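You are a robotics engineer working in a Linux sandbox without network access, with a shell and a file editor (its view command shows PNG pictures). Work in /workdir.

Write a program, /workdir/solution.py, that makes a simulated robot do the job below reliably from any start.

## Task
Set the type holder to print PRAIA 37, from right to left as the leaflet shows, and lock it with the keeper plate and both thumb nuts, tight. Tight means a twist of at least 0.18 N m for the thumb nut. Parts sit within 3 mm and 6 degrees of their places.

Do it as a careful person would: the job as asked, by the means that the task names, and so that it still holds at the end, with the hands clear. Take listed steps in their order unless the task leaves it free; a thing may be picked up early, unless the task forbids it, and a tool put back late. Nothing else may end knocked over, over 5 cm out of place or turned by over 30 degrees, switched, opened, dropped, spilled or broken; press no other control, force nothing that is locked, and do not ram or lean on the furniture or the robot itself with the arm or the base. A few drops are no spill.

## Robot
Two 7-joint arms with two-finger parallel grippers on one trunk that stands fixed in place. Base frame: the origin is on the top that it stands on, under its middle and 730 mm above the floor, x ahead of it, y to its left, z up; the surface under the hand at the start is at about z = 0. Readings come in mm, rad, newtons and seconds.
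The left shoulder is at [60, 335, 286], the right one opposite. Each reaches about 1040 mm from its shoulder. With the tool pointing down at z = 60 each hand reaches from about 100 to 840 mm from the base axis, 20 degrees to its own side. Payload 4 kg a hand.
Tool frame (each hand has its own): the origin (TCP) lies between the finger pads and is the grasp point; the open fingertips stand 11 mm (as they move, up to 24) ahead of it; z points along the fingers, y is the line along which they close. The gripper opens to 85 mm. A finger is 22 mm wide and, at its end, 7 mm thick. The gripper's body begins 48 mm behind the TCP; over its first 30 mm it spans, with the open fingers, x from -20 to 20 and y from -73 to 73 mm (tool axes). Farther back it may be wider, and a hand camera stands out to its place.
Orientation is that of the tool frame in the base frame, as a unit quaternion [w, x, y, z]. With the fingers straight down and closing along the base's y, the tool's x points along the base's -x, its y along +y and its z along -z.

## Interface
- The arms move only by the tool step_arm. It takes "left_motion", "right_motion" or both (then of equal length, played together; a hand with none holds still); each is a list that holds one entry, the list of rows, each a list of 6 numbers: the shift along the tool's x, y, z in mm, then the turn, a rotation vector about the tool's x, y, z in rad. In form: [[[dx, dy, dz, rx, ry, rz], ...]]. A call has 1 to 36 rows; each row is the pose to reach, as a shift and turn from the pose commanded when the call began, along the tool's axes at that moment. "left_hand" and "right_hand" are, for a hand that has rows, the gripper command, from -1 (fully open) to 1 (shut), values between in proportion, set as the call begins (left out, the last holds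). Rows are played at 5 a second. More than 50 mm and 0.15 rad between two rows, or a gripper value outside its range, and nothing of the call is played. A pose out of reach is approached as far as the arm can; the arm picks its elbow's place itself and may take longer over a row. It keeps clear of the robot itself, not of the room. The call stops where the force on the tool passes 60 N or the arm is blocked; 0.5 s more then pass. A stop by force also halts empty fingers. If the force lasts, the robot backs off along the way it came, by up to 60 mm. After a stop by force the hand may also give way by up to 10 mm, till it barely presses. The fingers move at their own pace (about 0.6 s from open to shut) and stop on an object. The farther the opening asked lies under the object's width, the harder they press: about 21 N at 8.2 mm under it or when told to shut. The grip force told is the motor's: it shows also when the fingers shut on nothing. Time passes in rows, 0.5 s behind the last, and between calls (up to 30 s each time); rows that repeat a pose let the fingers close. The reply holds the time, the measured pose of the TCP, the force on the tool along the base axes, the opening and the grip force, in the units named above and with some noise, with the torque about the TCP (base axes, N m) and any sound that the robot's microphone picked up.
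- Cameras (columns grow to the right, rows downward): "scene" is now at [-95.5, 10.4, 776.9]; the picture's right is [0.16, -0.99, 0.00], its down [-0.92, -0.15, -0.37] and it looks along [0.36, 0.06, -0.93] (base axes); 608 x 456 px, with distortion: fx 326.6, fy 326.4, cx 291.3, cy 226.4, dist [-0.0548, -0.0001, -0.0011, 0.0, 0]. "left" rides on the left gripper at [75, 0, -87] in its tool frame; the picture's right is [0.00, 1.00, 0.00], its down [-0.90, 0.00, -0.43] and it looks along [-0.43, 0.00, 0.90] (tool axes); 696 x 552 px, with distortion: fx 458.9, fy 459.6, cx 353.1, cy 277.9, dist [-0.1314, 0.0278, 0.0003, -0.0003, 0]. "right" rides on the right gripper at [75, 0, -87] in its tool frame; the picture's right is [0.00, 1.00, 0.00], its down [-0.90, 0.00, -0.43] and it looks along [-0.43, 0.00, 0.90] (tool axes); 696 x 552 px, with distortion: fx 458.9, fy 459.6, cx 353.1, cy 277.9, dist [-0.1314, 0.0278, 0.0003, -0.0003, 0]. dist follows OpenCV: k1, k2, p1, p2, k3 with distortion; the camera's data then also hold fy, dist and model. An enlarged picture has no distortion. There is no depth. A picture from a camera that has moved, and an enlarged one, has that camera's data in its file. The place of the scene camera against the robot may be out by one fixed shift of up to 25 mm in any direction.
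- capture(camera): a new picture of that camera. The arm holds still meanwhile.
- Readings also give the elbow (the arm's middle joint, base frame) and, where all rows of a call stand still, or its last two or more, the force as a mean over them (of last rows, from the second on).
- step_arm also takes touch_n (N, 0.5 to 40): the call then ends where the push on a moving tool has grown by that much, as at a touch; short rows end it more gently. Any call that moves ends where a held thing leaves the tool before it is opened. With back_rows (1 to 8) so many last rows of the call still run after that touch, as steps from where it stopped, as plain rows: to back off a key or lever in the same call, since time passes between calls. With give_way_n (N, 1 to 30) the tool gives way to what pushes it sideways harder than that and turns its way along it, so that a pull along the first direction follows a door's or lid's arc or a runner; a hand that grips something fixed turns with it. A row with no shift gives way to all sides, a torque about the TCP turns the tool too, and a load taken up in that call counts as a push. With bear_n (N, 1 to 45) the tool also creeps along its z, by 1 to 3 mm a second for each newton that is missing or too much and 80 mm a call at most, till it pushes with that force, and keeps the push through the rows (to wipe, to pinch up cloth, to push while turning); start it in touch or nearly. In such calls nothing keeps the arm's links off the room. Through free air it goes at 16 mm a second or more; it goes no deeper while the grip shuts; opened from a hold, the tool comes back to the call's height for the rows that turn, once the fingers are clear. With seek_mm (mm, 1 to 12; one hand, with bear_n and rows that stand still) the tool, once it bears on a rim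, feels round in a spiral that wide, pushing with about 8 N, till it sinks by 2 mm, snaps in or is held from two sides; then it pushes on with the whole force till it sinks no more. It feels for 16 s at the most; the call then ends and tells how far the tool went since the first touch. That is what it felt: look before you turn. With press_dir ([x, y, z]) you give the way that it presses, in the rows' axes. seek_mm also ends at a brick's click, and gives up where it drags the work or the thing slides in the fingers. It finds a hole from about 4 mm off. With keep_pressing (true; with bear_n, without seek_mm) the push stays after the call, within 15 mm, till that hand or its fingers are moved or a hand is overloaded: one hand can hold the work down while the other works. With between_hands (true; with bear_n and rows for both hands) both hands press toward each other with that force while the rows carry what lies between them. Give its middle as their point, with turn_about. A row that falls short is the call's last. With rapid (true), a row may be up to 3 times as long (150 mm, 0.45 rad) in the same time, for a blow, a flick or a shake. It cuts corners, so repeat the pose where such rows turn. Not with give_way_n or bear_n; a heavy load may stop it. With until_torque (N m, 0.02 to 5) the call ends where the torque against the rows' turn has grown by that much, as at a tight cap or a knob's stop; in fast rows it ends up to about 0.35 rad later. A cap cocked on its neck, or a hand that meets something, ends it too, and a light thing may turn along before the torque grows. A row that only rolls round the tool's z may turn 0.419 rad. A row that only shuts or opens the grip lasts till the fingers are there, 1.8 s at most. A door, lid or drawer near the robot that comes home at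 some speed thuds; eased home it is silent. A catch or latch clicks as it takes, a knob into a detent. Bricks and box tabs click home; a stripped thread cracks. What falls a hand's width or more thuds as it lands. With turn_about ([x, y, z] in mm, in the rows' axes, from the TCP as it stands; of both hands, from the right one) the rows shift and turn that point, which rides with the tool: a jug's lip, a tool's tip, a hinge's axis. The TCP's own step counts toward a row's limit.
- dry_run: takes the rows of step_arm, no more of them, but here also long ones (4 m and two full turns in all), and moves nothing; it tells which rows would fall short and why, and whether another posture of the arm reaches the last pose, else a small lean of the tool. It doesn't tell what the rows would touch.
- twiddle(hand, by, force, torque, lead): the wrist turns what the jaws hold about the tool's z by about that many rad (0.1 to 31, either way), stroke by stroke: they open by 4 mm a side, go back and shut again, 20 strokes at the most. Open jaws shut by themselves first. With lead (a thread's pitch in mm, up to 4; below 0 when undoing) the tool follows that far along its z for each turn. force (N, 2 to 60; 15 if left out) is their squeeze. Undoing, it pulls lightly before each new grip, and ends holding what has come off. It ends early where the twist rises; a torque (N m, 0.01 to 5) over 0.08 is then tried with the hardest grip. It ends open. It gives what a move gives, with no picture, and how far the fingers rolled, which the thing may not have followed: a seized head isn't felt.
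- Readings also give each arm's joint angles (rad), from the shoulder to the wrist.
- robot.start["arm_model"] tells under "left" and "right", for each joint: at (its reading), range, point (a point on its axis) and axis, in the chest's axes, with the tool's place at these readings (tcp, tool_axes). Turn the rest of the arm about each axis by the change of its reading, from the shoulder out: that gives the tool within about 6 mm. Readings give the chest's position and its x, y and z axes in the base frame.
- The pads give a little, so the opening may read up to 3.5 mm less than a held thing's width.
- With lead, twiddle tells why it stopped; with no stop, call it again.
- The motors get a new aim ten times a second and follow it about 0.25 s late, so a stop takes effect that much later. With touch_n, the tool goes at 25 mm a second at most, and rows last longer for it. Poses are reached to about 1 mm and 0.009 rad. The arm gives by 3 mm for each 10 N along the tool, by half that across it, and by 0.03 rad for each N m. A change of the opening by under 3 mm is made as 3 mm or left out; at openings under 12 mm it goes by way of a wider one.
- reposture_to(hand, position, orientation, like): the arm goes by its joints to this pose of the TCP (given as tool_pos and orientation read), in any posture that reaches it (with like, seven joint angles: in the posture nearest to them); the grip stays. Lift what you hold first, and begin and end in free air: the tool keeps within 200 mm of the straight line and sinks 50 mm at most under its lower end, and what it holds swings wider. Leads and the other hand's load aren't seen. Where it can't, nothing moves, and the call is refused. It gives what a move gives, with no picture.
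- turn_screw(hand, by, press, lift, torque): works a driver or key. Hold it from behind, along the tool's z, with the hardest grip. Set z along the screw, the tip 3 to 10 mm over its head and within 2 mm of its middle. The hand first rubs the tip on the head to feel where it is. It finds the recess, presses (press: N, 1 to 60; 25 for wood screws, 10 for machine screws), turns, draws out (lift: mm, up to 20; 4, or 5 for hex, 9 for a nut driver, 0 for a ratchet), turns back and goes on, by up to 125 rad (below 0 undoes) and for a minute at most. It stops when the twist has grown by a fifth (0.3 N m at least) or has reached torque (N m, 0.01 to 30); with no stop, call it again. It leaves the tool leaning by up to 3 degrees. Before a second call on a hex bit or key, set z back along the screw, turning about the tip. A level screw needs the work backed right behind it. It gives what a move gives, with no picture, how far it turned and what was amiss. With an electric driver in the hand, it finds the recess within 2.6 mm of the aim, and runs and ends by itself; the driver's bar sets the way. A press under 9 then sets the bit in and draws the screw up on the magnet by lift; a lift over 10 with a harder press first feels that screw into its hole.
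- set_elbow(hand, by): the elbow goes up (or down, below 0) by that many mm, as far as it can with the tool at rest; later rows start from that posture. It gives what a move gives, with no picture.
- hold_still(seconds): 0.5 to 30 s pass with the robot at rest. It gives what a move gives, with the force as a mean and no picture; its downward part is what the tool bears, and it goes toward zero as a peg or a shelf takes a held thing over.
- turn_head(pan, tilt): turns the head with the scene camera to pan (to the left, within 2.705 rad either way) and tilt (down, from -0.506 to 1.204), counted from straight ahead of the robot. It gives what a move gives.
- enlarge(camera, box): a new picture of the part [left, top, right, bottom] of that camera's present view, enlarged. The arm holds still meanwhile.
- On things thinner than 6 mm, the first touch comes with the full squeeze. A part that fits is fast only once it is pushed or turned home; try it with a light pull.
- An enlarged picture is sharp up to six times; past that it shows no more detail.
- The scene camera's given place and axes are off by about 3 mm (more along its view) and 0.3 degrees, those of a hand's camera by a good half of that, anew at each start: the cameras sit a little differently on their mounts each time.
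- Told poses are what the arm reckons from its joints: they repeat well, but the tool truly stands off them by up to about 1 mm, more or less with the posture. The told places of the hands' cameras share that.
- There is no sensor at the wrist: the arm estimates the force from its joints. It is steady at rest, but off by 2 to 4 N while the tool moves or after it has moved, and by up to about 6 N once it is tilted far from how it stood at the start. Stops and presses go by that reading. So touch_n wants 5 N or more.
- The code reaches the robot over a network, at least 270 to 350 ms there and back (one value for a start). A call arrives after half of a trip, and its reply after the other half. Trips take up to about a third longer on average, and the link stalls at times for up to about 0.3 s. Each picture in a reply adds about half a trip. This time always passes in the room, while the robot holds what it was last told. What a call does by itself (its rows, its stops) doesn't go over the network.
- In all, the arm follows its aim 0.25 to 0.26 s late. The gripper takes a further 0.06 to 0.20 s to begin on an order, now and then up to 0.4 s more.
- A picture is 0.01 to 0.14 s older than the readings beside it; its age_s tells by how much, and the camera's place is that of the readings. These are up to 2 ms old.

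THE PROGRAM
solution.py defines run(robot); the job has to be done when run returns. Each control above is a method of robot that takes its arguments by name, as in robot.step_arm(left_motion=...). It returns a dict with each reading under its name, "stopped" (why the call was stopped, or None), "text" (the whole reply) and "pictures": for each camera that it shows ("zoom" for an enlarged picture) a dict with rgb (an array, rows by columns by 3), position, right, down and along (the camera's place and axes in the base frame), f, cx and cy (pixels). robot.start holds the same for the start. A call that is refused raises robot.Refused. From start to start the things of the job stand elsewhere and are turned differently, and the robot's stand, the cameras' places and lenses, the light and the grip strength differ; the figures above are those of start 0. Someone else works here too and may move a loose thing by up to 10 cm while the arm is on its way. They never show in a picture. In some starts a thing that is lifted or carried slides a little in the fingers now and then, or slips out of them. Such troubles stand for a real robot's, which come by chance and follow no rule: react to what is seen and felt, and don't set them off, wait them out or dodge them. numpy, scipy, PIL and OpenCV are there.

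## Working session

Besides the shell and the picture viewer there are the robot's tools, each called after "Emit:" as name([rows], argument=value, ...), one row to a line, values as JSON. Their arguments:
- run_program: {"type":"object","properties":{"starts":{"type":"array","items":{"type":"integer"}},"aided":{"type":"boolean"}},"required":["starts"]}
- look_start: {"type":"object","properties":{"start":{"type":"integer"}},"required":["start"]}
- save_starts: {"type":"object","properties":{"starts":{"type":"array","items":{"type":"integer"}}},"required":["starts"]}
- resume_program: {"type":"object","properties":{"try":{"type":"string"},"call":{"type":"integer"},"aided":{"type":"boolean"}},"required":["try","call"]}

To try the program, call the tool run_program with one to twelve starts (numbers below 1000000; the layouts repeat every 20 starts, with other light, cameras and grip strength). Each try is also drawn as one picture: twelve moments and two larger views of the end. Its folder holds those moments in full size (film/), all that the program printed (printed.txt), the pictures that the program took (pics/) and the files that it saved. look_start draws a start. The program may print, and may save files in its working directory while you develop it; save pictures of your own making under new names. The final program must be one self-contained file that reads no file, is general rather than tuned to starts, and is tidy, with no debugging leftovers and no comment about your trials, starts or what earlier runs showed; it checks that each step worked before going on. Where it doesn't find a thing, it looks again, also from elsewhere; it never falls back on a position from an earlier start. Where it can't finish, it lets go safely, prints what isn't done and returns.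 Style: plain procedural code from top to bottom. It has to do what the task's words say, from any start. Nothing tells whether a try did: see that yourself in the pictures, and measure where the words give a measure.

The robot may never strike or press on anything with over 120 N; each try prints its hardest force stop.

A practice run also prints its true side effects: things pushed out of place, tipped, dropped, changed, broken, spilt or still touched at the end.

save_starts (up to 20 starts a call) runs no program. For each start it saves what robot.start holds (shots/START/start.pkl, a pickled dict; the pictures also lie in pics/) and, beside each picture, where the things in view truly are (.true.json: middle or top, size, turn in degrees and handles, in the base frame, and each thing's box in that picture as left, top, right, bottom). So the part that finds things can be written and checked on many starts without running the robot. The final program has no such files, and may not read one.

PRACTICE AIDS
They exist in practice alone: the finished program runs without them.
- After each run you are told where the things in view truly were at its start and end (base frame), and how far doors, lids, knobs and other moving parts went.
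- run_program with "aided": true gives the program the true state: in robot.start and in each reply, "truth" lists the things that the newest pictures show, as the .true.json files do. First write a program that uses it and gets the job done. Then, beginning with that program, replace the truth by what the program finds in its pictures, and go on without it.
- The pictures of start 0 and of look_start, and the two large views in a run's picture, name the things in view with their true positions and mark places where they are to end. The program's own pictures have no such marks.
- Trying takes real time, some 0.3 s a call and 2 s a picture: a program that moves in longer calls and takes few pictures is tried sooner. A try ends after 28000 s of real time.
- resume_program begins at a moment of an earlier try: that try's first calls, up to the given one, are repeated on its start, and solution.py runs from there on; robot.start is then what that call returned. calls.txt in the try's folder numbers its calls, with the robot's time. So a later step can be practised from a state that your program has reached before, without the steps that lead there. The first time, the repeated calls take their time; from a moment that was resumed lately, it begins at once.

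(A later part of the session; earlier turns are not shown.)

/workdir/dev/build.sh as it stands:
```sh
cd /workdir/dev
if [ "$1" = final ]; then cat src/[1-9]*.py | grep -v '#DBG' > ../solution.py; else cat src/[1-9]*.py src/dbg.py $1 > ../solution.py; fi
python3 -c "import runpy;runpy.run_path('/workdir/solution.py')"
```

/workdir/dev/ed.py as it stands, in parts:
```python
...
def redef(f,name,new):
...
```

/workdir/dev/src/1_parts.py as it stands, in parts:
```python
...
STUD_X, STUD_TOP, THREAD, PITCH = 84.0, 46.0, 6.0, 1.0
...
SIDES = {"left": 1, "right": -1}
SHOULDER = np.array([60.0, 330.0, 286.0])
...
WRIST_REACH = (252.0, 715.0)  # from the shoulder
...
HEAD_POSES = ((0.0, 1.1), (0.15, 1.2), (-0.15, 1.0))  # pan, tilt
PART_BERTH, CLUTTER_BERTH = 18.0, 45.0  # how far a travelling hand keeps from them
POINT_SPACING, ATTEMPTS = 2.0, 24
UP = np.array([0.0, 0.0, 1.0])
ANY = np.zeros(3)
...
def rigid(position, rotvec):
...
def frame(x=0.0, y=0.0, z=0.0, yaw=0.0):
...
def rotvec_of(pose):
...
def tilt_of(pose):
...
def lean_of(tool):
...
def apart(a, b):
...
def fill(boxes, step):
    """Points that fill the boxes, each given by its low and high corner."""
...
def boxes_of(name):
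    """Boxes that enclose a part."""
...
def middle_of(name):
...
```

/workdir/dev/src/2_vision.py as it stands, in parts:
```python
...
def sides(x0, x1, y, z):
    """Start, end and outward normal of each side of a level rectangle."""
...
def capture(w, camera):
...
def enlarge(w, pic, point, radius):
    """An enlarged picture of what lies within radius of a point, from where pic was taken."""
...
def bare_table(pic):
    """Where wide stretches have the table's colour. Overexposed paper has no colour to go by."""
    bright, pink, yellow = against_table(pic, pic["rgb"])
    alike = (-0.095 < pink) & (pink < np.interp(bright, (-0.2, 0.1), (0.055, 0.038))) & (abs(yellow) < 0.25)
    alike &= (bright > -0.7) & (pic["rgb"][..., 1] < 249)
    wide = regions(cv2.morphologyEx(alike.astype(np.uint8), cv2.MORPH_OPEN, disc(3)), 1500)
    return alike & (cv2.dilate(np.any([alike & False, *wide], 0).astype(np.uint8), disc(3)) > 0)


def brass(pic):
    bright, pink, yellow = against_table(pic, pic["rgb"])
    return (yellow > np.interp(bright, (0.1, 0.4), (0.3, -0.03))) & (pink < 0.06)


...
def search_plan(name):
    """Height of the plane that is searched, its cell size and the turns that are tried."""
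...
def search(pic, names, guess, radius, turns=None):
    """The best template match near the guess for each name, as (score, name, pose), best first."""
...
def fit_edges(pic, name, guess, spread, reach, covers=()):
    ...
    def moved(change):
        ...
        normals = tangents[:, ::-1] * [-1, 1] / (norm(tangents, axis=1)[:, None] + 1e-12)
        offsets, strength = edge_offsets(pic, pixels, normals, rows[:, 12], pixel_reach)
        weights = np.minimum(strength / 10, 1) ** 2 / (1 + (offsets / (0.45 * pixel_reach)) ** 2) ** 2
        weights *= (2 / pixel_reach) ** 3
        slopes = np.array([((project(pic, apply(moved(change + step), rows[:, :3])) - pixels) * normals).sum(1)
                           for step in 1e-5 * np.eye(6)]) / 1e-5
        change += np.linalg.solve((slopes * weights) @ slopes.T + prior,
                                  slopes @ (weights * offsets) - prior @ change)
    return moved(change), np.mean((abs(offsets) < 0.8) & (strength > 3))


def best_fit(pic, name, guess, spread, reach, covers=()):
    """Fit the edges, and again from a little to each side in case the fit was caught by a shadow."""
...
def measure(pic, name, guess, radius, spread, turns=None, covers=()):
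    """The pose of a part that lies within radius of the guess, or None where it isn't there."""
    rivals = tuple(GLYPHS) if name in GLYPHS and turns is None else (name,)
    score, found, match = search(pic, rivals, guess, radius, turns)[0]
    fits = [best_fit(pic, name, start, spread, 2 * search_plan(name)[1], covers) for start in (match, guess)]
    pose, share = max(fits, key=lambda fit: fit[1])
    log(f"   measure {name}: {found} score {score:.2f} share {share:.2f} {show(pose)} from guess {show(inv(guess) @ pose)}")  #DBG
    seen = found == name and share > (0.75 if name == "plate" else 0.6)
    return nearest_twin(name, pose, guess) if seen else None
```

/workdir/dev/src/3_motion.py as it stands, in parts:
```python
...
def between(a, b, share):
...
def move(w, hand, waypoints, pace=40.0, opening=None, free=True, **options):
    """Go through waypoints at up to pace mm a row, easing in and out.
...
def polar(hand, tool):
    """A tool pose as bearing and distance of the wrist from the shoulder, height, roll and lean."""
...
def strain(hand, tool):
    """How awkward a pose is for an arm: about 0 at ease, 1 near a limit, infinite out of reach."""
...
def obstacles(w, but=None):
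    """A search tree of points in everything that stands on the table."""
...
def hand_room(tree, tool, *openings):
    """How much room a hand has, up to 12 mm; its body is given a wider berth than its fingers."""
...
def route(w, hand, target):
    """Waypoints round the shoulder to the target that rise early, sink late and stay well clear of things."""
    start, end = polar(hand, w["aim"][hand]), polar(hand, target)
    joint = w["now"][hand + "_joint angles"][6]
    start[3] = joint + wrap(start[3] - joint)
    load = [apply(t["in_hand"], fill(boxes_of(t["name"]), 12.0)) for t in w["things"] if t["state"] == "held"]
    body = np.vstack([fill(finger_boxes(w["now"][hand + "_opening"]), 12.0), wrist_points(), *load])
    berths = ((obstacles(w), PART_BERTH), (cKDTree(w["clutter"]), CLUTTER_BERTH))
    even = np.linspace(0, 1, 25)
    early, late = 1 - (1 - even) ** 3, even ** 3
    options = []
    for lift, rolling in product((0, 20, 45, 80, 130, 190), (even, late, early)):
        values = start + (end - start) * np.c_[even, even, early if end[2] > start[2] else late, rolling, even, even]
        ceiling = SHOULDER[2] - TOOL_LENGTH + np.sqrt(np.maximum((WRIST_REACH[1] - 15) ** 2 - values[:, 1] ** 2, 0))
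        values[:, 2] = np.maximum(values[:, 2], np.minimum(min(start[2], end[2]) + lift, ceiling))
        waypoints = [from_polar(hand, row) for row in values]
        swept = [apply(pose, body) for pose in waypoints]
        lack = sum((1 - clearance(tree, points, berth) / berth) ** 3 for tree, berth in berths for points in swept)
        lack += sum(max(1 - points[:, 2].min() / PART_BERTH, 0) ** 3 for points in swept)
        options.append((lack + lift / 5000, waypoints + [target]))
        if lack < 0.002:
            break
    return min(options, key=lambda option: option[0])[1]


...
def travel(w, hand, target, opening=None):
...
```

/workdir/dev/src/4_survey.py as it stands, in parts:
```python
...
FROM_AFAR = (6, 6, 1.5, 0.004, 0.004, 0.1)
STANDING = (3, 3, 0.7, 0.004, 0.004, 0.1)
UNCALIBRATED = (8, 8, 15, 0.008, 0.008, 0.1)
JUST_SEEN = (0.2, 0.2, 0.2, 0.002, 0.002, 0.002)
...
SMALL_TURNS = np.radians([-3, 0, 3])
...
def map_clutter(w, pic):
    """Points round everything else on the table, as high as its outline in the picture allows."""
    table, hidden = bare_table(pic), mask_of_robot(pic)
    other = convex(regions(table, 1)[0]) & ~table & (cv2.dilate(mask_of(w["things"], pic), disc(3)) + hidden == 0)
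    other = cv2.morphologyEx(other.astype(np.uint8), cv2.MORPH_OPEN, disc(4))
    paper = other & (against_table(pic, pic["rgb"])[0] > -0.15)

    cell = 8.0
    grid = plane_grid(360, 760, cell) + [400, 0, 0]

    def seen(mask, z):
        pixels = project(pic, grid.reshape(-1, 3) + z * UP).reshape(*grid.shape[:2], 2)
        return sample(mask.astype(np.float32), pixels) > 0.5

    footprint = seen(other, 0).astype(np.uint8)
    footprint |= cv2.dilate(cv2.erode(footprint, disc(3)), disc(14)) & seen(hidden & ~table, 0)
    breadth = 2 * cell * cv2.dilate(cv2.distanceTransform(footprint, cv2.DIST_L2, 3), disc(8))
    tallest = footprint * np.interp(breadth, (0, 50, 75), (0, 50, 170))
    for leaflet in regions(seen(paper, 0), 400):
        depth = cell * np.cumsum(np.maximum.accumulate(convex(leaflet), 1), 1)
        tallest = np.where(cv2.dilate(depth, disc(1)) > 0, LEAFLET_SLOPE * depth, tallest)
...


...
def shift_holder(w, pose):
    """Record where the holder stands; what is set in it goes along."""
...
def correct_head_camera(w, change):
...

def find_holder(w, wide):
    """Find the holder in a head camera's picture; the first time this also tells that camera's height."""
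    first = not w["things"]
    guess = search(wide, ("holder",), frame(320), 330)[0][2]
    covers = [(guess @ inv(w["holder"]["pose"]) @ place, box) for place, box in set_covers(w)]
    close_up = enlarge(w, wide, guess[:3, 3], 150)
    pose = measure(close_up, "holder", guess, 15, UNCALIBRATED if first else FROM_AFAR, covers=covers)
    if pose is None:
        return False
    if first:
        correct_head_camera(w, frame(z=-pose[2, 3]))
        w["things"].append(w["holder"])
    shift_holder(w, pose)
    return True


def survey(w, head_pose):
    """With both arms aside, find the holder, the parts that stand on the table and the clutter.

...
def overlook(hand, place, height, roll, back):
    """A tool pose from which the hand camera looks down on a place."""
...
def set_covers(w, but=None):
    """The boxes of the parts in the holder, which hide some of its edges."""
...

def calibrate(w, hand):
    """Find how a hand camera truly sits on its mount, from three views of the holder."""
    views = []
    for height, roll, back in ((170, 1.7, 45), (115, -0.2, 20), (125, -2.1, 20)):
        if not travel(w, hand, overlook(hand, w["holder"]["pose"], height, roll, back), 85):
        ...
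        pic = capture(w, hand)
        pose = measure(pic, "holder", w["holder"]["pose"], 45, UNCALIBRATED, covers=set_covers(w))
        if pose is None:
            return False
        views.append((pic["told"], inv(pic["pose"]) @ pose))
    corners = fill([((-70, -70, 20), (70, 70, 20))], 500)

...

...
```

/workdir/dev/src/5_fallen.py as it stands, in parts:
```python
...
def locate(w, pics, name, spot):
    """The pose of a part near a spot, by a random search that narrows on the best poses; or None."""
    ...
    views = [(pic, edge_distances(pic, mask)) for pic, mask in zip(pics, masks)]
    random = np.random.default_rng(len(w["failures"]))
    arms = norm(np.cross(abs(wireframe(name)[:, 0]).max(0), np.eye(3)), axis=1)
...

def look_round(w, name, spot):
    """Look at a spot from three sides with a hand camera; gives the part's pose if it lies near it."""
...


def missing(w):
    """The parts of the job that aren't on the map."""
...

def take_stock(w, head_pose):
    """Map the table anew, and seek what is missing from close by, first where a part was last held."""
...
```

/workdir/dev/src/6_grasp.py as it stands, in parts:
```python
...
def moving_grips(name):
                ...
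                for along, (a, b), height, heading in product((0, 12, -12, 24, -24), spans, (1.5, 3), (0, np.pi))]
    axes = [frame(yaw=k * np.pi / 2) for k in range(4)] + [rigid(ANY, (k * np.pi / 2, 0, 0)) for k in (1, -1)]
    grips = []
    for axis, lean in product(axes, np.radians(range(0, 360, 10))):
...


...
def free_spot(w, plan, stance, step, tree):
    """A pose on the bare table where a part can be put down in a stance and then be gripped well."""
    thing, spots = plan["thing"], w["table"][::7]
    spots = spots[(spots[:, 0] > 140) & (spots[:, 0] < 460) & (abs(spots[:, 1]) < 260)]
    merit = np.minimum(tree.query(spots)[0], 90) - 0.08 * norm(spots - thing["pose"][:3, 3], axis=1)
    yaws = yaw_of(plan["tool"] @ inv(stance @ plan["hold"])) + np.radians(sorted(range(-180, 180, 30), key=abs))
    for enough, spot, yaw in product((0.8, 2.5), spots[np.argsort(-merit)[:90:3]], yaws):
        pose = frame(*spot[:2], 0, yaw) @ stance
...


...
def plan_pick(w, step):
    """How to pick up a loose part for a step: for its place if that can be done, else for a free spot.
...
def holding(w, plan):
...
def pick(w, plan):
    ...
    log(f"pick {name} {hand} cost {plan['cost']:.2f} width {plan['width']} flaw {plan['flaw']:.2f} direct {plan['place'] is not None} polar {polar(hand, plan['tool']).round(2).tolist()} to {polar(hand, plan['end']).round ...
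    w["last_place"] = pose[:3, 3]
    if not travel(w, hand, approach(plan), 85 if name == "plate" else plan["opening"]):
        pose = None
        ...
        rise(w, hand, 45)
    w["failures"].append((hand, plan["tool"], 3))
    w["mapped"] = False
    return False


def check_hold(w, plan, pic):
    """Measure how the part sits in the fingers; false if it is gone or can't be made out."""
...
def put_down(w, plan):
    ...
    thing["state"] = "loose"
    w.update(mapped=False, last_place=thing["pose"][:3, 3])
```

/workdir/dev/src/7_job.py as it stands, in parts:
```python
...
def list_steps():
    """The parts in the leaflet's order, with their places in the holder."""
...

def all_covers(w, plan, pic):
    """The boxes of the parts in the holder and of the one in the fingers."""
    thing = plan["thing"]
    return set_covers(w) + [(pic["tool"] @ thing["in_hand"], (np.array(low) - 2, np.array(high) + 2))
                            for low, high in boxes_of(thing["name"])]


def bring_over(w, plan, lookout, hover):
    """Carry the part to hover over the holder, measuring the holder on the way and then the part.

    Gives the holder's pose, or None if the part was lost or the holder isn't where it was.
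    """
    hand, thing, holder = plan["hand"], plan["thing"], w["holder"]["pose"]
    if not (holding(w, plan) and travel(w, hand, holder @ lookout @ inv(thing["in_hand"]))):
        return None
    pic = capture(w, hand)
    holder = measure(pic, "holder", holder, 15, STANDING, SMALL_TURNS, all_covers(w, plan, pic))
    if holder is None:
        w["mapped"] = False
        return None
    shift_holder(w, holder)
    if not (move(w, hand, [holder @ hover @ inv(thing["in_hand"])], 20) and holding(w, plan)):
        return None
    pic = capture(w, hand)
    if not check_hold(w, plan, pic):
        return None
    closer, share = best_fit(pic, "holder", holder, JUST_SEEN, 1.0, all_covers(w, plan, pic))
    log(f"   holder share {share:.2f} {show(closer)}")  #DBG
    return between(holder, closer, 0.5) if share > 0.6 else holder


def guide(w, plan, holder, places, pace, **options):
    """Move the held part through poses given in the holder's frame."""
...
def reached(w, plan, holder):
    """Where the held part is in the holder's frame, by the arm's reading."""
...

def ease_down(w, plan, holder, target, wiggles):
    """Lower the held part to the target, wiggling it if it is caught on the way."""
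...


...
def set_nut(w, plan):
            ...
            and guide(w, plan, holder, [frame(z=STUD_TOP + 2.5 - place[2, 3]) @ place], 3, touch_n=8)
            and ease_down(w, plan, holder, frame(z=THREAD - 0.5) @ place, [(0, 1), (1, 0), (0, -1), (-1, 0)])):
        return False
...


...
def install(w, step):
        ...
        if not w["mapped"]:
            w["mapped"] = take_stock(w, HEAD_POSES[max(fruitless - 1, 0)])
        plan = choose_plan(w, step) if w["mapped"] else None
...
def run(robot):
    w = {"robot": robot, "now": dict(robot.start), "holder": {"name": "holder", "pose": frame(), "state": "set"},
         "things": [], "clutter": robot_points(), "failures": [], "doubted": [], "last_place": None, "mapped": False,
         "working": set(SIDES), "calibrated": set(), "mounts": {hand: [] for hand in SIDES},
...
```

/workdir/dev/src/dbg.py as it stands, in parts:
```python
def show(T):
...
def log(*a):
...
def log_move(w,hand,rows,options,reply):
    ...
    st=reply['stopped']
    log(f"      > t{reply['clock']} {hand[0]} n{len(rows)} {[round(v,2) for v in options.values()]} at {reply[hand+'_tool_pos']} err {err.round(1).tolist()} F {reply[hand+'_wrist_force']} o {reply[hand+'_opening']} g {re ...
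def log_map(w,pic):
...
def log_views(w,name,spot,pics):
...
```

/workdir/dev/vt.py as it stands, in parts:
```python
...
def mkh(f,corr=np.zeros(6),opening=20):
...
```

View /workdir/dev/a.png

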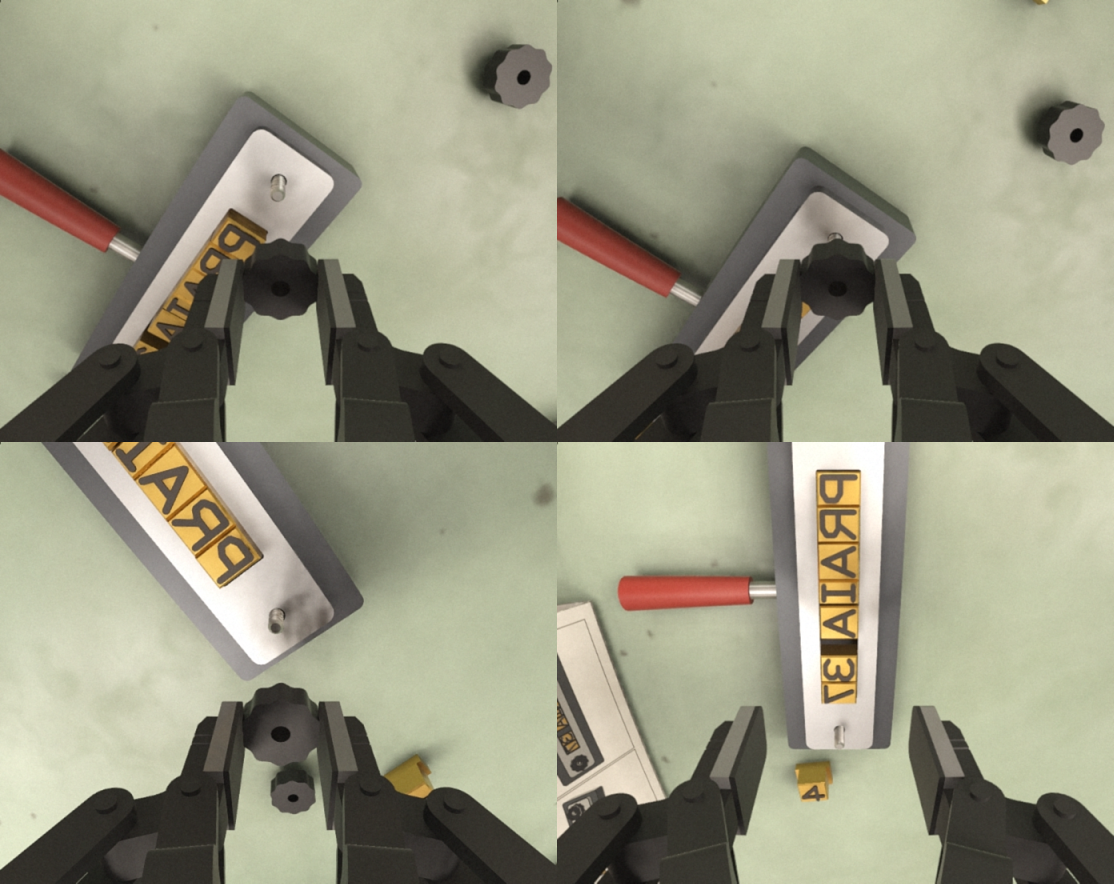

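```bash
cd /workdir/dev; cat > /tmp/e7.py <<'EOF'
import sys; sys.path.insert(0,'/workdir/dev'); from ed import *
# glare, brass
sub('4_','''    footprint = seen(other, 0).astype(np.uint8)''','''    footprint = seen(other & (pic["rgb"][..., 1] < GLARE - 10), 0).astype(np.uint8)''')
sub('2_','(pic["rgb"][..., 1] < 249)','(pic["rgb"][..., 1] < GLARE)')
sub('1_','POINT_SPACING, ATTEMPTS = 2.0, 24','''BEHIND_TRUNK = np.array([135.0, 0.0, 0.0])  # the head camera can't see all of the table here
GLARE = 249  # brighter pixels have no colour to go by
POINT_SPACING, ATTEMPTS = 2.0, 24''')
sub('2_','''"""Where wide stretches have the table's colour. Overexposed paper has no colour to go by."""''','''"""Where wide stretches of a picture have the table's colour."""''')
sub('2_','(0.3, -0.03))) & (pink < 0.06)','(0.3, -0.03))) & (pink < np.interp(bright, (0, 0.2), (0.06, 0.035)))')
# share by direction
sub('2_','''    return moved(change), np.mean((abs(offsets) < 0.8) & (strength > 3))''','''    lengthwise = (abs(rows[:, 3]) > 0.7).astype(int)
    rarity = 1 / (np.bincount(lengthwise)[lengthwise] + 15)
    return moved(change), np.average((abs(offsets) < 0.8) & (strength > 3), weights=rarity)''')
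sub('2_','''    fits = [best_fit(pic, name, start, spread, 2 * search_plan(name)[1], covers) for start in (match, guess)]
''','''    cell = search_plan(name)[1]
    fits = [best_fit(pic, name, start, spread, reach, covers)
            for start, reach in ((guess, 1.5), (guess, 2 * cell), (match, 2 * cell))]
''')
# route
sub('3_','''        ceiling = SHOULDER[2]''','''        values[:, 1] /= np.maximum(values[:, 1] * np.cos(values[:, 0]) / ahead, 1)
        ceiling = SHOULDER[2]''')
sub('3_','''    even = np.linspace(0, 1, 25)
''','''    ahead = max(start[1] * np.cos(start[0]), end[1] * np.cos(end[0]), WRIST_REACH[0] + 30)
    even = np.linspace(0, 1, 25)
''')
sub('3_','''"""Waypoints round the shoulder to the target that rise early, sink late and stay well clear of things."""''',
 '''"""Waypoints round the shoulder to the target, well clear of things.

    They rise early, sink late and swing no farther ahead than they must.
    """''')
# holder search
redef('4_','find_holder','''
def find_holder(w, wide):
    """Find the holder in a head camera's picture; the first time this also tells that camera's height."""
    first = not w["things"]
    matches = [search(wide, ("holder",), frame(320), 330, turns)[0] for turns in np.split(search_plan("holder")[2], 3)]
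    guesses = [match[2] for match in sorted(matches, key=lambda match: -match[0])]
    for guess in guesses if first else [w["holder"]["pose"], *guesses]:
        covers = [(guess @ inv(w["holder"]["pose"]) @ place, box) for place, box in set_covers(w)]
        close_up = enlarge(w, wide, guess[:3, 3], 150)
        pose = measure(close_up, "holder", guess, 15, UNCALIBRATED if first else FROM_AFAR, SMALL_TURNS, covers)
        if pose is not None:
            if first:
                correct_head_camera(w, frame(z=-pose[2, 3]))
                w["things"].append(w["holder"])
            shift_holder(w, pose)
            return True
    return False
''')
# look round
redef('5_','look_round','''
def vantage_points(hand, spot, tree):
    """Up to three tool poses within easy reach from which the hand camera sees a spot from different sides."""
    tour, eye = [], frame(x=75)
    for back, roll in product((-10, -70, 45), (1.9, 0, -1.9, 1, -1, 2.4, -2.4)):
        tool = overlook(hand, frame(*spot[:2]), 125, roll, back)
        if (len(tour) < 3 and all(apart(tool @ eye, other @ eye) > 65 for other in tour)
                and strain(hand, tool) < 2 and hand_room(tree, tool, 85) > 11):
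            tour.append(tool)
    return sorted(tour, key=lambda tool: -polar(hand, tool)[3])


def look_round(w, name, spot):
    """Look at a spot from several sides with a hand camera; gives the part's pose if it lies near it."""
    tours = {hand: vantage_points(hand, spot, obstacles(w)) for hand in SIDES}
    for hand in sorted(SIDES, key=lambda h: (len(tours[h]), h in w["calibrated"], h in w["working"]), reverse=True):
        if len(tours[hand]) > 1 and (hand in w["calibrated"] or calibrate(w, hand)):
            pics = [capture(w, hand) for tool in tours[hand] if travel(w, hand, tool, 85)]
            log_views(w, name, spot, pics)  #DBG
            if len(pics) > 1:
                return locate(w, pics, name, spot)
    return None
''')
redef('5_','take_stock','''
def likely_places(w, name, spots):
    """Where to seek a part: where it was last, where something unknown was seen, and then all over."""
    known = [thing["pose"] for thing in w["things"] if thing["name"] == name]
    last = next((trace["pose"][:3, 3] for trace in w["traces"] if trace["name"] == name
                 and all(apart(trace["pose"], pose) > 10 for pose in known)), BEHIND_TRUNK)
    everywhere = fill([((BEHIND_TRUNK[0], -400, 0), (435, 400, 0))], 100)
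    places = [last]
    for group in (spots, [BEHIND_TRUNK], everywhere):
        for place in sorted(group, key=lambda place: norm(place - last)):
            if all(norm((place - other)[:2]) > 35 for other in places):
                places.append(place)
    return places


def take_stock(w, effort):
    """Map the table anew and seek what is missing from close by, the more widely the greater the effort."""
    w["traces"][:0] = [thing for thing in w["things"] if thing["state"] != "set"]
    spots = survey(w, HEAD_POSES[effort])
    if spots is None:
        return False
    studs = [w["holder"]["pose"] @ frame(x) for x in (STUD_X, -STUD_X)]
    for name in missing(w):
        for place in likely_places(w, name, spots)[:4 * 3 ** effort]:
            pose = look_round(w, name, place)
            if pose is not None:
                screwed_on = name == "nut" and min(apart(pose, stud) for stud in studs) < 3
                w["things"].append({"name": name, "pose": pose, "state": "caught" if screwed_on else "loose"})
                map_clutter(w, w["head_view"])
                break
    return True
''')
sub('7_','take_stock(w, HEAD_POSES[max(fruitless - 1, 0)])','take_stock(w, max(fruitless - 1, 0))')
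sub('7_','"last_place": None,','"traces": [],')
sub('6_','''    w["last_place"] = pose[:3, 3]
''','')
sub('6_','''    w.update(mapped=False, last_place=thing["pose"][:3, 3])''','''    w["mapped"] = False''')
sub('6_','''    w["failures"].append((hand, plan["tool"], 3))''','''    w["failures"].append((hand, plan["tool"], 5))''')
sub('5_','np.random.default_rng(len(w["failures"]))','np.random.default_rng(len(w["traces"]))')
# free spot
sub('6_','''    thing, spots = plan["thing"], w["table"][::7]
    spots = spots[(spots[:, 0] > 140) & (spots[:, 0] < 460) & (abs(spots[:, 1]) < 260)]
    merit = np.minimum(tree.query(spots)[0], 90) - 0.08 * norm(spots - thing["pose"][:3, 3], axis=1)
''','''    thing, spots = plan["thing"], fill([((150, -270, 0), (450, 330, 0))], 30)
    spots = spots[cKDTree(w["table"]).query_ball_point(spots, 24, return_length=True) >= 24]
    merit = np.minimum(tree.query(spots)[0], 70) - 0.08 * norm(spots - thing["pose"][:3, 3], axis=1)
    merit -= 0.2 * np.maximum(230 - spots[:, 0], 0)
''')
sub('6_','spots[np.argsort(-merit)[:90:3]]','spots[np.argsort(-merit)[:40]]')
sub('6_','''    axes = [frame(yaw=k * np.pi / 2) for k in range(4)] + [rigid(ANY, (k * np.pi / 2, 0, 0)) for k in (1, -1)]
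''','''    axes = [frame(yaw=yaw) for yaw in np.radians(range(0, 360, 45 if name == "nut" else 90))]
    axes += [rigid(ANY, (side * np.pi / 2, 0, 0)) for side in (1, -1)]
''')
# nut landmark
sub('7_','''def all_covers(w, plan, pic):
    """The boxes of the parts in the holder and of the one in the fingers."""
    thing = plan["thing"]
    return set_covers(w) + [(pic["tool"] @ thing["in_hand"], (np.array(low) - 2, np.array(high) + 2))
                            for low, high in boxes_of(thing["name"])]
''','''def all_covers(w, plan, pic, but):
    """The boxes of the parts in the holder and of the one in the fingers."""
    thing = plan["thing"]
    return set_covers(w, but) + [(pic["tool"] @ thing["in_hand"], (np.array(low) - 2, np.array(high) + 2))
                                 for low, high in boxes_of(thing["name"])]
''')
redef('7_','bring_over','''
def bring_over(w, plan, lookout, hover):
    """Carry the part to hover over the holder, measuring the holder on the way and then the part.

    Gives the holder's pose, or None if the part was lost or the holder isn't where it was.
    """
    hand, thing, mark = plan["hand"], plan["thing"], landmark(w)
    to_holder = inv(mark["pose"]) @ w["holder"]["pose"]
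    if not (holding(w, plan) and travel(w, hand, w["holder"]["pose"] @ lookout @ inv(thing["in_hand"]))):
        return None
    pic = capture(w, hand)
    seen = measure(pic, mark["name"], mark["pose"], 15, STANDING, SMALL_TURNS, all_covers(w, plan, pic, mark))
    if seen is None:
        w["mapped"] = False
        return None
    shift_holder(w, seen @ to_holder)
    if not (move(w, hand, [seen @ to_holder @ hover @ inv(thing["in_hand"])], 20) and holding(w, plan)):
        return None
    pic = capture(w, hand)
    if not check_hold(w, plan, pic):
        return None
    closer, share = best_fit(pic, mark["name"], seen, JUST_SEEN, 1.0, all_covers(w, plan, pic, mark))
    log(f"   holder share {share:.2f} {show(closer)}")  #DBG
    return between(seen, closer, 0.5 if share > 0.6 else 0) @ to_holder
''')
sub('4_','''def calibrate(w, hand):''','''def landmark(w):
    """What best tells where the holder is: the holder itself, or the plate once that lies on its studs."""
    return next((t for t in w["things"] if t["name"] == "plate" and t["state"] == "set"), w["holder"])


def calibrate(w, hand):''')
sub('4_','''    views = []
    for height''','''    views, mark = [], landmark(w)
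    for height''')
sub('4_','''        pose = measure(pic, "holder", w["holder"]["pose"], 45, UNCALIBRATED, covers=set_covers(w))
        if pose is None:
            return False
''','''        pose = measure(pic, mark["name"], mark["pose"], 45, UNCALIBRATED, SMALL_TURNS, set_covers(w, mark))
        if pose is None:
            return False
        pose = pose @ inv(mark["pose"]) @ w["holder"]["pose"]
''')
redef('7_','ease_down','''
def ease_down(w, plan, holder, target, wiggles, press=0.0):
    """Lower the held part to the target, and so far beyond as to feel it seat; wiggle it if it is caught."""
    for size in (0.8, 1.4, 2.2, None):
        guide(w, plan, holder, [frame(z=-press) @ target], 1.5, free=False, touch_n=7)
        height = (reached(w, plan, holder) - target)[2, 3]
        if height < 1.5 or size is None or not holding(w, plan):
            break
        pressed = frame(z=max(height - 2, 0)) @ target
        guide(w, plan, holder, [pressed @ frame(*size * np.array(v)) for v in wiggles] + [pressed], 0.8, free=False)
    return holding(w, plan) and abs(height) < 1.5
''')
EOF
python3 /tmp/e7.py; grep -h -A1 "n1[01] \[7\]" ../runs/01[4-7]*/log.txt | grep "for \[-\?84.00 0.00 35.50" | awk '{print $5}' | sort -n | tr '\n' ' '
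```

```text
34.89 35.50 35.65 35.65 35.65 35.75 35.79 35.82 35.82 35.83 35.85 35.86 35.90 35.94 35.97 35.98 36.00 36.06 36.11 36.15 44.74 44.93 45.83 45.87 45.90 45.94 45.98 
```

```bash
cd /workdir/dev; cat > /tmp/e8.py <<'EOF'
import sys; sys.path.insert(0,'/workdir/dev'); from ed import *
sub('7_','frame(z=THREAD - 0.5) @ place, [(0, 1), (1, 0), (0, -1), (-1, 0)])','frame(z=THREAD) @ place, [(0, 1), (1, 0), (0, -1), (-1, 0)], 3)')
sub('dbg','''if st else '')''','''if st else '', ('TEXT '+reply['text'][:260].replace('\\n',' ')) if not st and norm(err)>15 else '')''')
EOF
python3 /tmp/e8.py; sed -i 's/"last_place": None/"traces": []/' x3.py; cat >> vt.py <<'EOF'

def ck(d,k=-1,t=None):
    import zlib
    fs=sorted(glob.glob(f'/workdir/runs/{d}/ck_*.pkl'),key=lambda f:float(f.split('ck_')[1][:-4]))
    f=fs[k] if t is None else [f for f in fs if float(f.split('ck_')[1][:-4])<=t][-1]
    w=pickle.loads(zlib.decompress(open(f,'rb').read())); w['head_view']['rgb']=w['head_view']['rgb'].astype(np.float32); return w
EOF
cat > t20.py <<'EOF'
exec(open('/workdir/dev/vt.py').read())
w=ck('017_start13',t=700); H=frame(364.9,-25.07,0,np.radians(-96.6)); shift_holder(w,H); mark=landmark(w)
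for f in sorted(glob.glob('/workdir/runs/017_start13/pics/*.png')):
    n=int(f.split('/')[-1][:3]); cam=f.split('_')[-1][:-4]
    if 260<n<450 and cam in SIDES:
        C=w['correction'][cam]; pic=mkh(f[:-4],np.r_[C[:3,3],rotvec_of(C)],26)
        plan={'thing':{'name':'nut','in_hand':inv(list_steps()[-1]['grips'][0]['hold'])}}
        print(n,cam,round(pic['tool'][2,3]),end=''); measure(pic,'plate',mark['pose']@frame(2,1),15,STANDING,SMALL_TURNS,all_covers(w,plan,pic,mark))
# planning
steps={s['name']:s for s in list_steps()}
def run_case(w,n,pose):
    w['things']=[t for t in w['things'] if t['name']!=n or t['state']=='set']; w['failures']=[]
    th=dict(name=n,pose=pose,state='loose'); w['things'].append(th); o=[]; t0=time.time(); map_clutter(w,w['head_view'])
    for k in range(5):
        p=plan_pick(w,steps[n])
        if p is None: o.append('NONE'); break
        if p['place'] is not None: o.append(f"set {p['cost']:.1f}"); break
        o.append(f"{p['hand'][0]} w{p['width']} f{p['flaw']:.1f} c{p['cost']:.1f} {np.degrees(lean_of(p['tool'])):.0f}/{np.degrees(lean_of(p['end'])):.0f}>{np.degrees(tilt_of(p['spot'])):.0f} {p['spot'][:2,3].round()};")
        th['pose']=p['spot']
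    print(n,*o,f'{time.time()-t0:.0f}s')
def P(n,mid,z,x):
    z=np.array(z,float);x=np.array(x,float); return rigid(mid,rotvec_of(np.c_[x,np.cross(z,x),z]))@inv(middle_of(n))
run_case(ck('017_start16',t=125),'P',P('P',(233.7,214.2,7.5),(.95,-.3,0),(0,0,1)))
run_case(ck('017_start16'),'P',P('P',(115,211,7.5),(.5,-.87,0),(0,0,1)))
w=ck('017_start16'); print([len(vantage_points(h,np.array([115,211,0]),obstacles(w))) for h in SIDES])
w=ck('017_start15'); print([len(vantage_points(h,BEHIND_TRUNK,obstacles(w))) for h in SIDES])
for t in w['things']: t['pose']=frame(10,9)@t['pose']
run_case(w,'P',frame(99,16,0,np.radians(107)))
w=ck('017_start13'); run_case(w,'nut',P('nut',(372.5,94,10.3),(0,.37,.93),(0,-.93,.37)))
EOF
python3 t20.py
```

```text
263 left 94   measure plate: plate score 0.80 share 0.92 [365.10 -25.59 22.43 | -0.0 0.1 83.39] from guess [-2.49 -1.25 0.43 | -0.0 0.1 -0.01]
265 left 88   measure plate: plate score 0.60 share 1.00 [364.90 -25.86 22.41 | 0.0 0.1 83.46] from guess [-2.78 -1.10 0.41 | 0.0 0.1 0.06]
287 left 81   measure plate: plate score 0.43 share 0.00 [364.14 -22.97 22.00 | 0.0 0.0 83.40] from guess [0.00 0.00 0.00 | 0.0 0.0 0.00]
294 left 94   measure plate: plate score 0.53 share 0.93 [365.17 -25.79 22.54 | 0.0 0.1 83.41] from guess [-2.68 -1.35 0.54 | 0.0 0.1 0.01]
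296 left 88   measure plate: plate score 0.42 share 1.00 [365.00 -25.48 22.28 | 0.0 0.0 83.47] from guess [-2.40 -1.15 0.28 | 0.0 0.0 0.07]
318 left 81   measure plate: plate score 0.44 share 0.00 [364.14 -22.97 22.00 | 0.0 0.0 83.40] from guess [0.00 0.00 0.00 | 0.0 0.0 0.00]
325 left 94   measure plate: plate score 0.77 share 0.88 [365.11 -25.76 22.58 | -0.0 0.1 83.37] from guess [-2.66 -1.28 0.58 | -0.0 0.1 -0.03]
328 left 88   measure plate: plate score 0.61 share 1.00 [364.78 -25.62 22.18 | 0.0 0.0 83.56] from guess [-2.56 -0.94 0.18 | 0.0 0.0 0.16]
350 right 81   measure plate: plate score 0.27 share 0.89 [365.87 -25.20 22.02 | -0.0 -0.0 83.35] from guess [-2.01 -1.98 0.02 | -0.0 -0.0 -0.05]
358 right 94   measure plate: plate score 0.34 share 0.91 [365.76 -24.87 22.31 | 0.0 0.0 83.40] from guess [-1.70 -1.83 0.31 | 0.0 0.0 0.00]
360 right 88   measure plate: plate score 0.44 share 1.00 [365.73 -24.89 22.23 | -0.0 0.0 83.37] from guess [-1.73 -1.80 0.23 | -0.0 0.0 -0.03]
381 right 82   measure plate: plate score 0.26 share 0.89 [365.94 -25.10 21.81 | 0.0 -0.0 83.34] from guess [-1.91 -2.04 -0.19 | 0.0 -0.0 -0.06]
388 right 94   measure plate: plate score 0.72 share 0.90 [365.63 -24.85 22.26 | 0.0 0.0 83.30] from guess [-1.70 -1.70 0.26 | 0.0 0.0 -0.10]
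390 right 88   measure plate: plate score 0.65 share 1.00 [365.34 -24.19 22.65 | -0.0 0.0 83.34] from guess [-1.08 -1.34 0.65 | -0.0 0.0 -0.06]
397 right 69   measure plate: plate score 0.24 share 0.75 [365.59 -25.46 21.89 | -0.0 0.0 83.59] from guess [-2.30 -1.73 -0.11 | -0.0 0.0 0.19]
402 right 66   measure plate: plate score 0.50 share 1.00 [365.01 -25.10 22.38 | -0.1 -0.0 83.50] from guess [-2.02 -1.11 0.38 | -0.1 -0.0 0.10]
407 right 64   measure plate: plate score 0.24 share 0.00 [364.14 -22.97 22.00 | 0.0 0.0 83.40] from guess [0.00 0.00 0.00 | 0.0 0.0 0.00]
414 right 82   measure plate: plate score 0.15 share 0.53 [353.11 -24.45 22.07 | 0.0 0.0 84.28] from guess [-2.74 10.79 0.07 | 0.0 0.0 0.88]
421 right 95   measure plate: plate score 0.67 share 0.92 [365.34 -25.00 22.48 | 0.0 -0.1 83.37] from guess [-1.88 -1.43 0.48 | 0.0 -0.1 -0.03]
423 right 88   measure plate: plate score 0.57 share 1.00 [365.36 -24.64 22.32 | 0.0 -0.0 83.35] from guess [-1.52 -1.40 0.32 | 0.0 -0.0 -0.05]
445 left 82   measure plate: plate score 0.14 share 0.00 [364.14 -22.97 22.00 | 0.0 0.0 83.40] from guess [0.00 0.00 0.00 | 0.0 0.0 0.00]
P r w25.6 f1.0 c1.3 0/0>90 [210. 180.]; r w20.0 f0.7 c2.5 50/40>0 [330. 300.]; set 0.9 3s
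P r w20.0 f0.7 c2.4 50/40>0 [180. 210.]; set 1.1 1s
[0, 3]
[3, 3]
P r w15.0 f0.2 c1.2 10/10>0 [ 360. -150.]; set 1.0 2s
nut NONE 3s
```

```bash
cd /workdir/dev; bash build.sh
```

```text
(no output)
```

Emit:
run_program(starts=[13,15,16,31,48])

```text
start 13: the program ran to its end; ended at 869 s after 291 calls; force stops 0; side effects: none; picture: runs/021_start13/film.png
truly, at the start (base frame, mm): type holder middle [410.0, -30.0, 23.0], turned -97.0 degrees; letter p slug middle [223.0, 130.0, 12.0], turned -147.0 degrees; letter r slug middle [323.0, -285.0, 12.0], turned 40.0 degrees; letter a slug middle [192.0, -26.0, 12.0], turned 39.0 degrees; letter i slug middle [228.0, -204.0, 12.0], turned 150.0 degrees; letter a slug middle [230.0, 211.0, 12.0], turned 46.0 degrees; figure three slug middle [308.0, 151.0, 12.0], turned -29.0 degrees; figure seven slug middle [243.0, -276.0, 12.0], turned 168.0 degrees; keeper plate middle [263.0, -60.0, 4.0], turned -91.0 degrees; thumb nut middle [413.0, -196.0, 8.0], turned 131.0 degrees; thumb nut middle [282.0, -202.0, 8.0], turned 160.0 degrees; heel tip middle [360.0, -468.0, 135.0], turned -90.0 degrees; heel lift middle [360.0, -468.0, 126.0], turned -90.0 degrees; heel trim middle [360.0, -468.0, 118.0], turned -90.0 degrees; cracked heel block middle [360.0, -468.0, 101.0], turned -90.0 degrees; lasted sandal middle [360.0, -558.0, 74.0], turned -90.0 degrees
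truly, at the end (base frame, mm): type holder middle [410.0, -30.0, 23.0], turned -96.0 degrees; letter p slug middle [358.0, -78.0, 26.0], turned -96.0 degrees; letter r slug middle [361.0, -62.0, 26.0], turned -96.0 degrees; letter a slug middle [362.0, -45.0, 26.0], turned -96.0 degrees; letter i slug middle [364.0, -30.0, 26.0], turned 84.0 degrees; letter a slug middle [366.0, -14.0, 26.0], turned -96.0 degrees; figure three slug middle [369.0, 12.0, 26.0], turned -96.0 degrees; figure seven slug middle [370.0, 27.0, 26.0], turned -97.0 degrees; keeper plate middle [365.0, -25.0, 26.0], turned -96.0 degrees; thumb nut middle [355.0, -108.0, 38.0], turned 106.0 degrees; thumb nut middle [374.0, 59.0, 38.0], turned -176.0 degrees; lasted sandal middle [360.0, -558.0, 74.0], turned -90.0 degrees; heel tip middle [360.0, -468.0, 135.0], turned -90.0 degrees; heel lift middle [360.0, -468.0, 126.0], turned -90.0 degrees; heel trim middle [360.0, -468.0, 118.0], turned -90.0 degrees; cracked heel block middle [360.0, -468.0, 101.0], turned -90.0 degrees
set 10 picks 12 lost 0 touch 2

start 15: the program ran to its end; ended at 441 s after 227 calls; force stops 0; side effects: none; picture: runs/021_start15/film.png
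truly, at the start (base frame, mm): type holder middle [376.0, 23.0, 23.0], turned -92.0 degrees; letter p slug middle [99.0, 16.0, 12.0], turned 107.0 degrees; letter r slug middle [112.0, -182.0, 12.0], turned -81.0 degrees; letter a slug middle [113.0, 69.0, 12.0], turned 151.0 degrees; letter i slug middle [197.0, -275.0, 12.0], turned 70.0 degrees; letter a slug middle [292.0, 248.0, 12.0], turned 34.0 degrees; figure three slug middle [223.0, 165.0, 12.0], turned -61.0 degrees; figure seven slug middle [216.0, -147.0, 12.0], turned 53.0 degrees; keeper plate middle [212.0, 24.0, 4.0], turned -108.0 degrees; thumb nut middle [267.0, -135.0, 8.0], turned -60.0 degrees; thumb nut middle [297.0, -241.0, 8.0], turned 141.0 degrees; heel tip middle [310.0, -417.0, 135.0], turned -90.0 degrees; heel lift middle [310.0, -418.0, 126.0], turned -90.0 degrees; heel trim middle [310.0, -418.0, 118.0], turned -90.0 degrees; cracked heel block middle [310.0, -418.0, 101.0], turned -90.0 degrees; lasted sandal middle [310.0, -508.0, 74.0], turned -90.0 degrees
truly, at the end (base frame, mm): type holder middle [376.0, 23.0, 23.0], turned -92.0 degrees; letter r slug middle [113.0, -185.0, 12.0], turned -81.0 degrees; letter a slug middle [113.0, 69.0, 12.0], turned 151.0 degrees; letter i slug middle [197.0, -275.0, 12.0], turned 70.0 degrees; letter a slug middle [292.0, 248.0, 12.0], turned 34.0 degrees; figure three slug middle [223.0, 165.0, 12.0], turned -61.0 degrees; figure seven slug middle [216.0, -147.0, 12.0], turned 53.0 degrees; keeper plate middle [212.0, 24.0, 4.0], turned -108.0 degrees; thumb nut middle [267.0, -135.0, 8.0], turned -60.0 degrees; thumb nut middle [297.0, -241.0, 8.0], turned 141.0 degrees; letter l slug middle [290.0, -195.0, 12.0], turned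 -90.0 degrees; new heel block middle [269.0, -328.0, 13.0], turned -78.0 degrees; heel tip middle [310.0, -417.0, 135.0], turned -90.0 degrees; heel lift middle [310.0, -418.0, 126.0], turned -90.0 degrees; heel trim middle [310.0, -418.0, 118.0], turned -90.0 degrees; cracked heel block middle [310.0, -418.0, 101.0], turned -90.0 degrees
Not done. Still to be set: R, A, I, A, 3, 7, plate, nut, nut
set 1 picks 6 lost 2 touch 0

start 16: the program ran to its end; ended at 1600 s after 657 calls; force stops 0; side effects: none; picture: runs/021_start16/film.png
truly, at the start (base frame, mm): type holder middle [424.0, 25.0, 23.0], turned -86.0 degrees; letter p slug middle [218.0, 207.0, 12.0], turned -2.0 degrees; letter r slug middle [233.0, -246.0, 12.0], turned 110.0 degrees; letter a slug middle [383.0, 216.0, 12.0], turned -107.0 degrees; letter i slug middle [325.0, -158.0, 12.0], turned 126.0 degrees; letter a slug middle [306.0, -113.0, 12.0], turned -11.0 degrees; figure three slug middle [268.0, 234.0, 12.0], turned 125.0 degrees; figure seven slug middle [204.0, -35.0, 12.0], turned 48.0 degrees; keeper plate middle [265.0, 20.0, 4.0], turned -85.0 degrees; thumb nut middle [456.0, -129.0, 8.0], turned 22.0 degrees; thumb nut middle [453.0, -250.0, 8.0], turned 15.0 degrees; heel tip middle [360.0, -418.0, 135.0], turned -90.0 degrees; heel lift middle [360.0, -418.0, 126.0], turned -90.0 degrees; heel trim middle [360.0, -418.0, 118.0], turned -90.0 degrees; cracked heel block middle [360.0, -418.0, 101.0], turned -90.0 degrees; foil die leaflet middle [635.0, 196.0, 133.0], turned -91.0 degrees
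truly, at the end (base frame, mm): type holder middle [424.0, 25.0, 23.0], turned -86.0 degrees; letter p slug middle [382.0, -31.0, 26.0], turned -86.0 degrees; letter r slug middle [381.0, -16.0, 26.0], turned -86.0 degrees; letter a slug middle [380.0, 2.0, 26.0], turned -86.0 degrees; letter i slug middle [380.0, 17.0, 26.0], turned -86.0 degrees; letter a slug middle [379.0, 33.0, 26.0], turned -86.0 degrees; figure three slug middle [376.0, 59.0, 26.0], turned -86.0 degrees; figure seven slug middle [375.0, 75.0, 26.0], turned -86.0 degrees; keeper plate middle [379.0, 22.0, 26.0], turned -86.0 degrees; thumb nut middle [384.0, -62.0, 38.0], turned -29.0 degrees; thumb nut middle [373.0, 106.0, 38.0], turned 47.0 degrees; lasted sandal middle [360.0, -507.0, 74.0], turned -90.0 degrees; scrap tray middle [320.0, -745.0, 15.0], turned -90.0 degrees; heel tip middle [360.0, -417.0, 135.0], turned -90.0 degrees; heel lift middle [360.0, -417.0, 126.0], turned -90.0 degrees; heel trim middle [360.0, -417.0, 118.0], turned -90.0 degrees
set 10 picks 26 lost 9 touch 5

start 31: the program ran to its end; ended at 831 s after 275 calls; force stops 0; side effects: none; picture: runs/021_start31/film.png
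truly, at the start (base frame, mm): type holder middle [371.0, 11.0, 23.0], turned -91.0 degrees; letter p slug middle [215.0, 167.0, 12.0], turned 149.0 degrees; letter r slug middle [365.0, -271.0, 12.0], turned 36.0 degrees; letter a slug middle [210.0, -142.0, 12.0], turned -58.0 degrees; letter i slug middle [132.0, 41.0, 12.0], turned -161.0 degrees; letter a slug middle [323.0, 269.0, 12.0], turned -56.0 degrees; figure three slug middle [88.0, 136.0, 12.0], turned -109.0 degrees; figure seven slug middle [139.0, -16.0, 12.0], turned 81.0 degrees; keeper plate middle [229.0, 16.0, 4.0], turned -94.0 degrees; thumb nut middle [356.0, -135.0, 8.0], turned 25.0 degrees; thumb nut middle [425.0, -138.0, 8.0], turned -145.0 degrees; foil die leaflet middle [573.0, 195.0, 133.0], turned -90.0 degrees; heel leaflet middle [579.0, -248.0, 133.0], turned -90.0 degrees; figure four slug middle [350.0, 165.0, 12.0], turned -90.0 degrees; heel tip middle [310.0, -417.0, 135.0], turned -90.0 degrees; heel lift middle [310.0, -417.0, 126.0], turned -90.0 degrees
truly, at the end (base frame, mm): type holder middle [371.0, 11.0, 23.0], turned -91.0 degrees; letter p slug middle [325.0, -41.0, 26.0], turned -91.0 degrees; letter r slug middle [325.0, -25.0, 26.0], turned -91.0 degrees; letter a slug middle [326.0, -8.0, 26.0], turned -91.0 degrees; letter i slug middle [326.0, 7.0, 26.0], turned 89.0 degrees; letter a slug middle [326.0, 23.0, 26.0], turned -91.0 degrees; figure three slug middle [327.0, 49.0, 26.0], turned -91.0 degrees; figure seven slug middle [327.0, 65.0, 26.0], turned -92.0 degrees; keeper plate middle [326.0, 13.0, 26.0], turned -91.0 degrees; thumb nut middle [328.0, 96.0, 38.0], turned -4.0 degrees; thumb nut middle [324.0, -72.0, 38.0], turned -140.0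 degrees; lasted sandal middle [310.0, -508.0, 74.0], turned -90.0 degrees; scrap tray middle [270.0, -745.0, 15.0], turned -90.0 degrees; heel tip middle [310.0, -417.0, 135.0], turned -90.0 degrees; heel lift middle [310.0, -417.0, 126.0], turned -90.0 degrees; heel trim middle [310.0, -417.0, 118.0], turned -90.0 degrees
set 10 picks 11 lost 0 touch 2

start 48: the program ran to its end; ended at 987 s after 341 calls; force stops 0; side effects: none; picture: runs/021_start48/film.png
truly, at the start (base frame, mm): type holder middle [343.0, -55.0, 23.0], turned 91.0 degrees; letter p slug middle [177.0, 129.0, 12.0], turned -149.0 degrees; letter r slug middle [451.0, -162.0, 12.0], turned 168.0 degrees; letter a slug middle [142.0, -126.0, 12.0], turned -134.0 degrees; letter i slug middle [364.0, -321.0, 12.0], turned -156.0 degrees; letter a slug middle [249.0, 111.0, 12.0], turned -49.0 degrees; figure three slug middle [132.0, -73.0, 12.0], turned -34.0 degrees; figure seven slug middle [191.0, -315.0, 12.0], turned 174.0 degrees; keeper plate middle [210.0, -89.0, 4.0], turned -88.0 degrees; thumb nut middle [340.0, -217.0, 8.0], turned -68.0 degrees; thumb nut middle [417.0, -232.0, 8.0], turned -9.0 degrees; heel tip middle [310.0, -467.0, 135.0], turned -90.0 degrees; heel lift middle [310.0, -467.0, 126.0], turned -90.0 degrees; heel trim middle [310.0, -467.0, 118.0], turned -90.0 degrees; cracked heel block middle [310.0, -468.0, 101.0], turned -90.0 degrees; lasted sandal middle [310.0, -558.0, 74.0], turned -90.0 degrees
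truly, at the end (base frame, mm): type holder middle [343.0, -55.0, 23.0], turned 91.0 degrees; letter p slug middle [388.0, -1.0, 26.0], turned 91.0 degrees; letter r slug middle [388.0, -17.0, 26.0], turned 91.0 degrees; letter a slug middle [389.0, -65.0, 26.0], turned 91.0 degrees; letter i slug middle [388.0, -49.0, 26.0], turned -89.0 degrees; letter a slug middle [388.0, -34.0, 26.0], turned 91.0 degrees; figure three slug middle [389.0, -91.0, 26.0], turned 91.0 degrees; figure seven slug middle [389.0, -107.0, 26.0], turned 91.0 degrees; keeper plate middle [389.0, -54.0, 26.0], turned -89.0 degrees; thumb nut middle [387.0, 30.0, 38.0], turned -69.0 degrees; thumb nut middle [390.0, -138.0, 38.0], turned -30.0 degrees; lasted sandal middle [310.0, -558.0, 74.0], turned -90.0 degrees; heel tip middle [310.0, -467.0, 135.0], turned -90.0 degrees; heel lift middle [310.0, -467.0, 126.0], turned -90.0 degrees; heel trim middle [310.0, -467.0, 118.0], turned -90.0 degrees; cracked heel block middle [310.0, -468.0, 101.0], turned -90.0 degrees
set 10 picks 15 lost 0 touch 7
```

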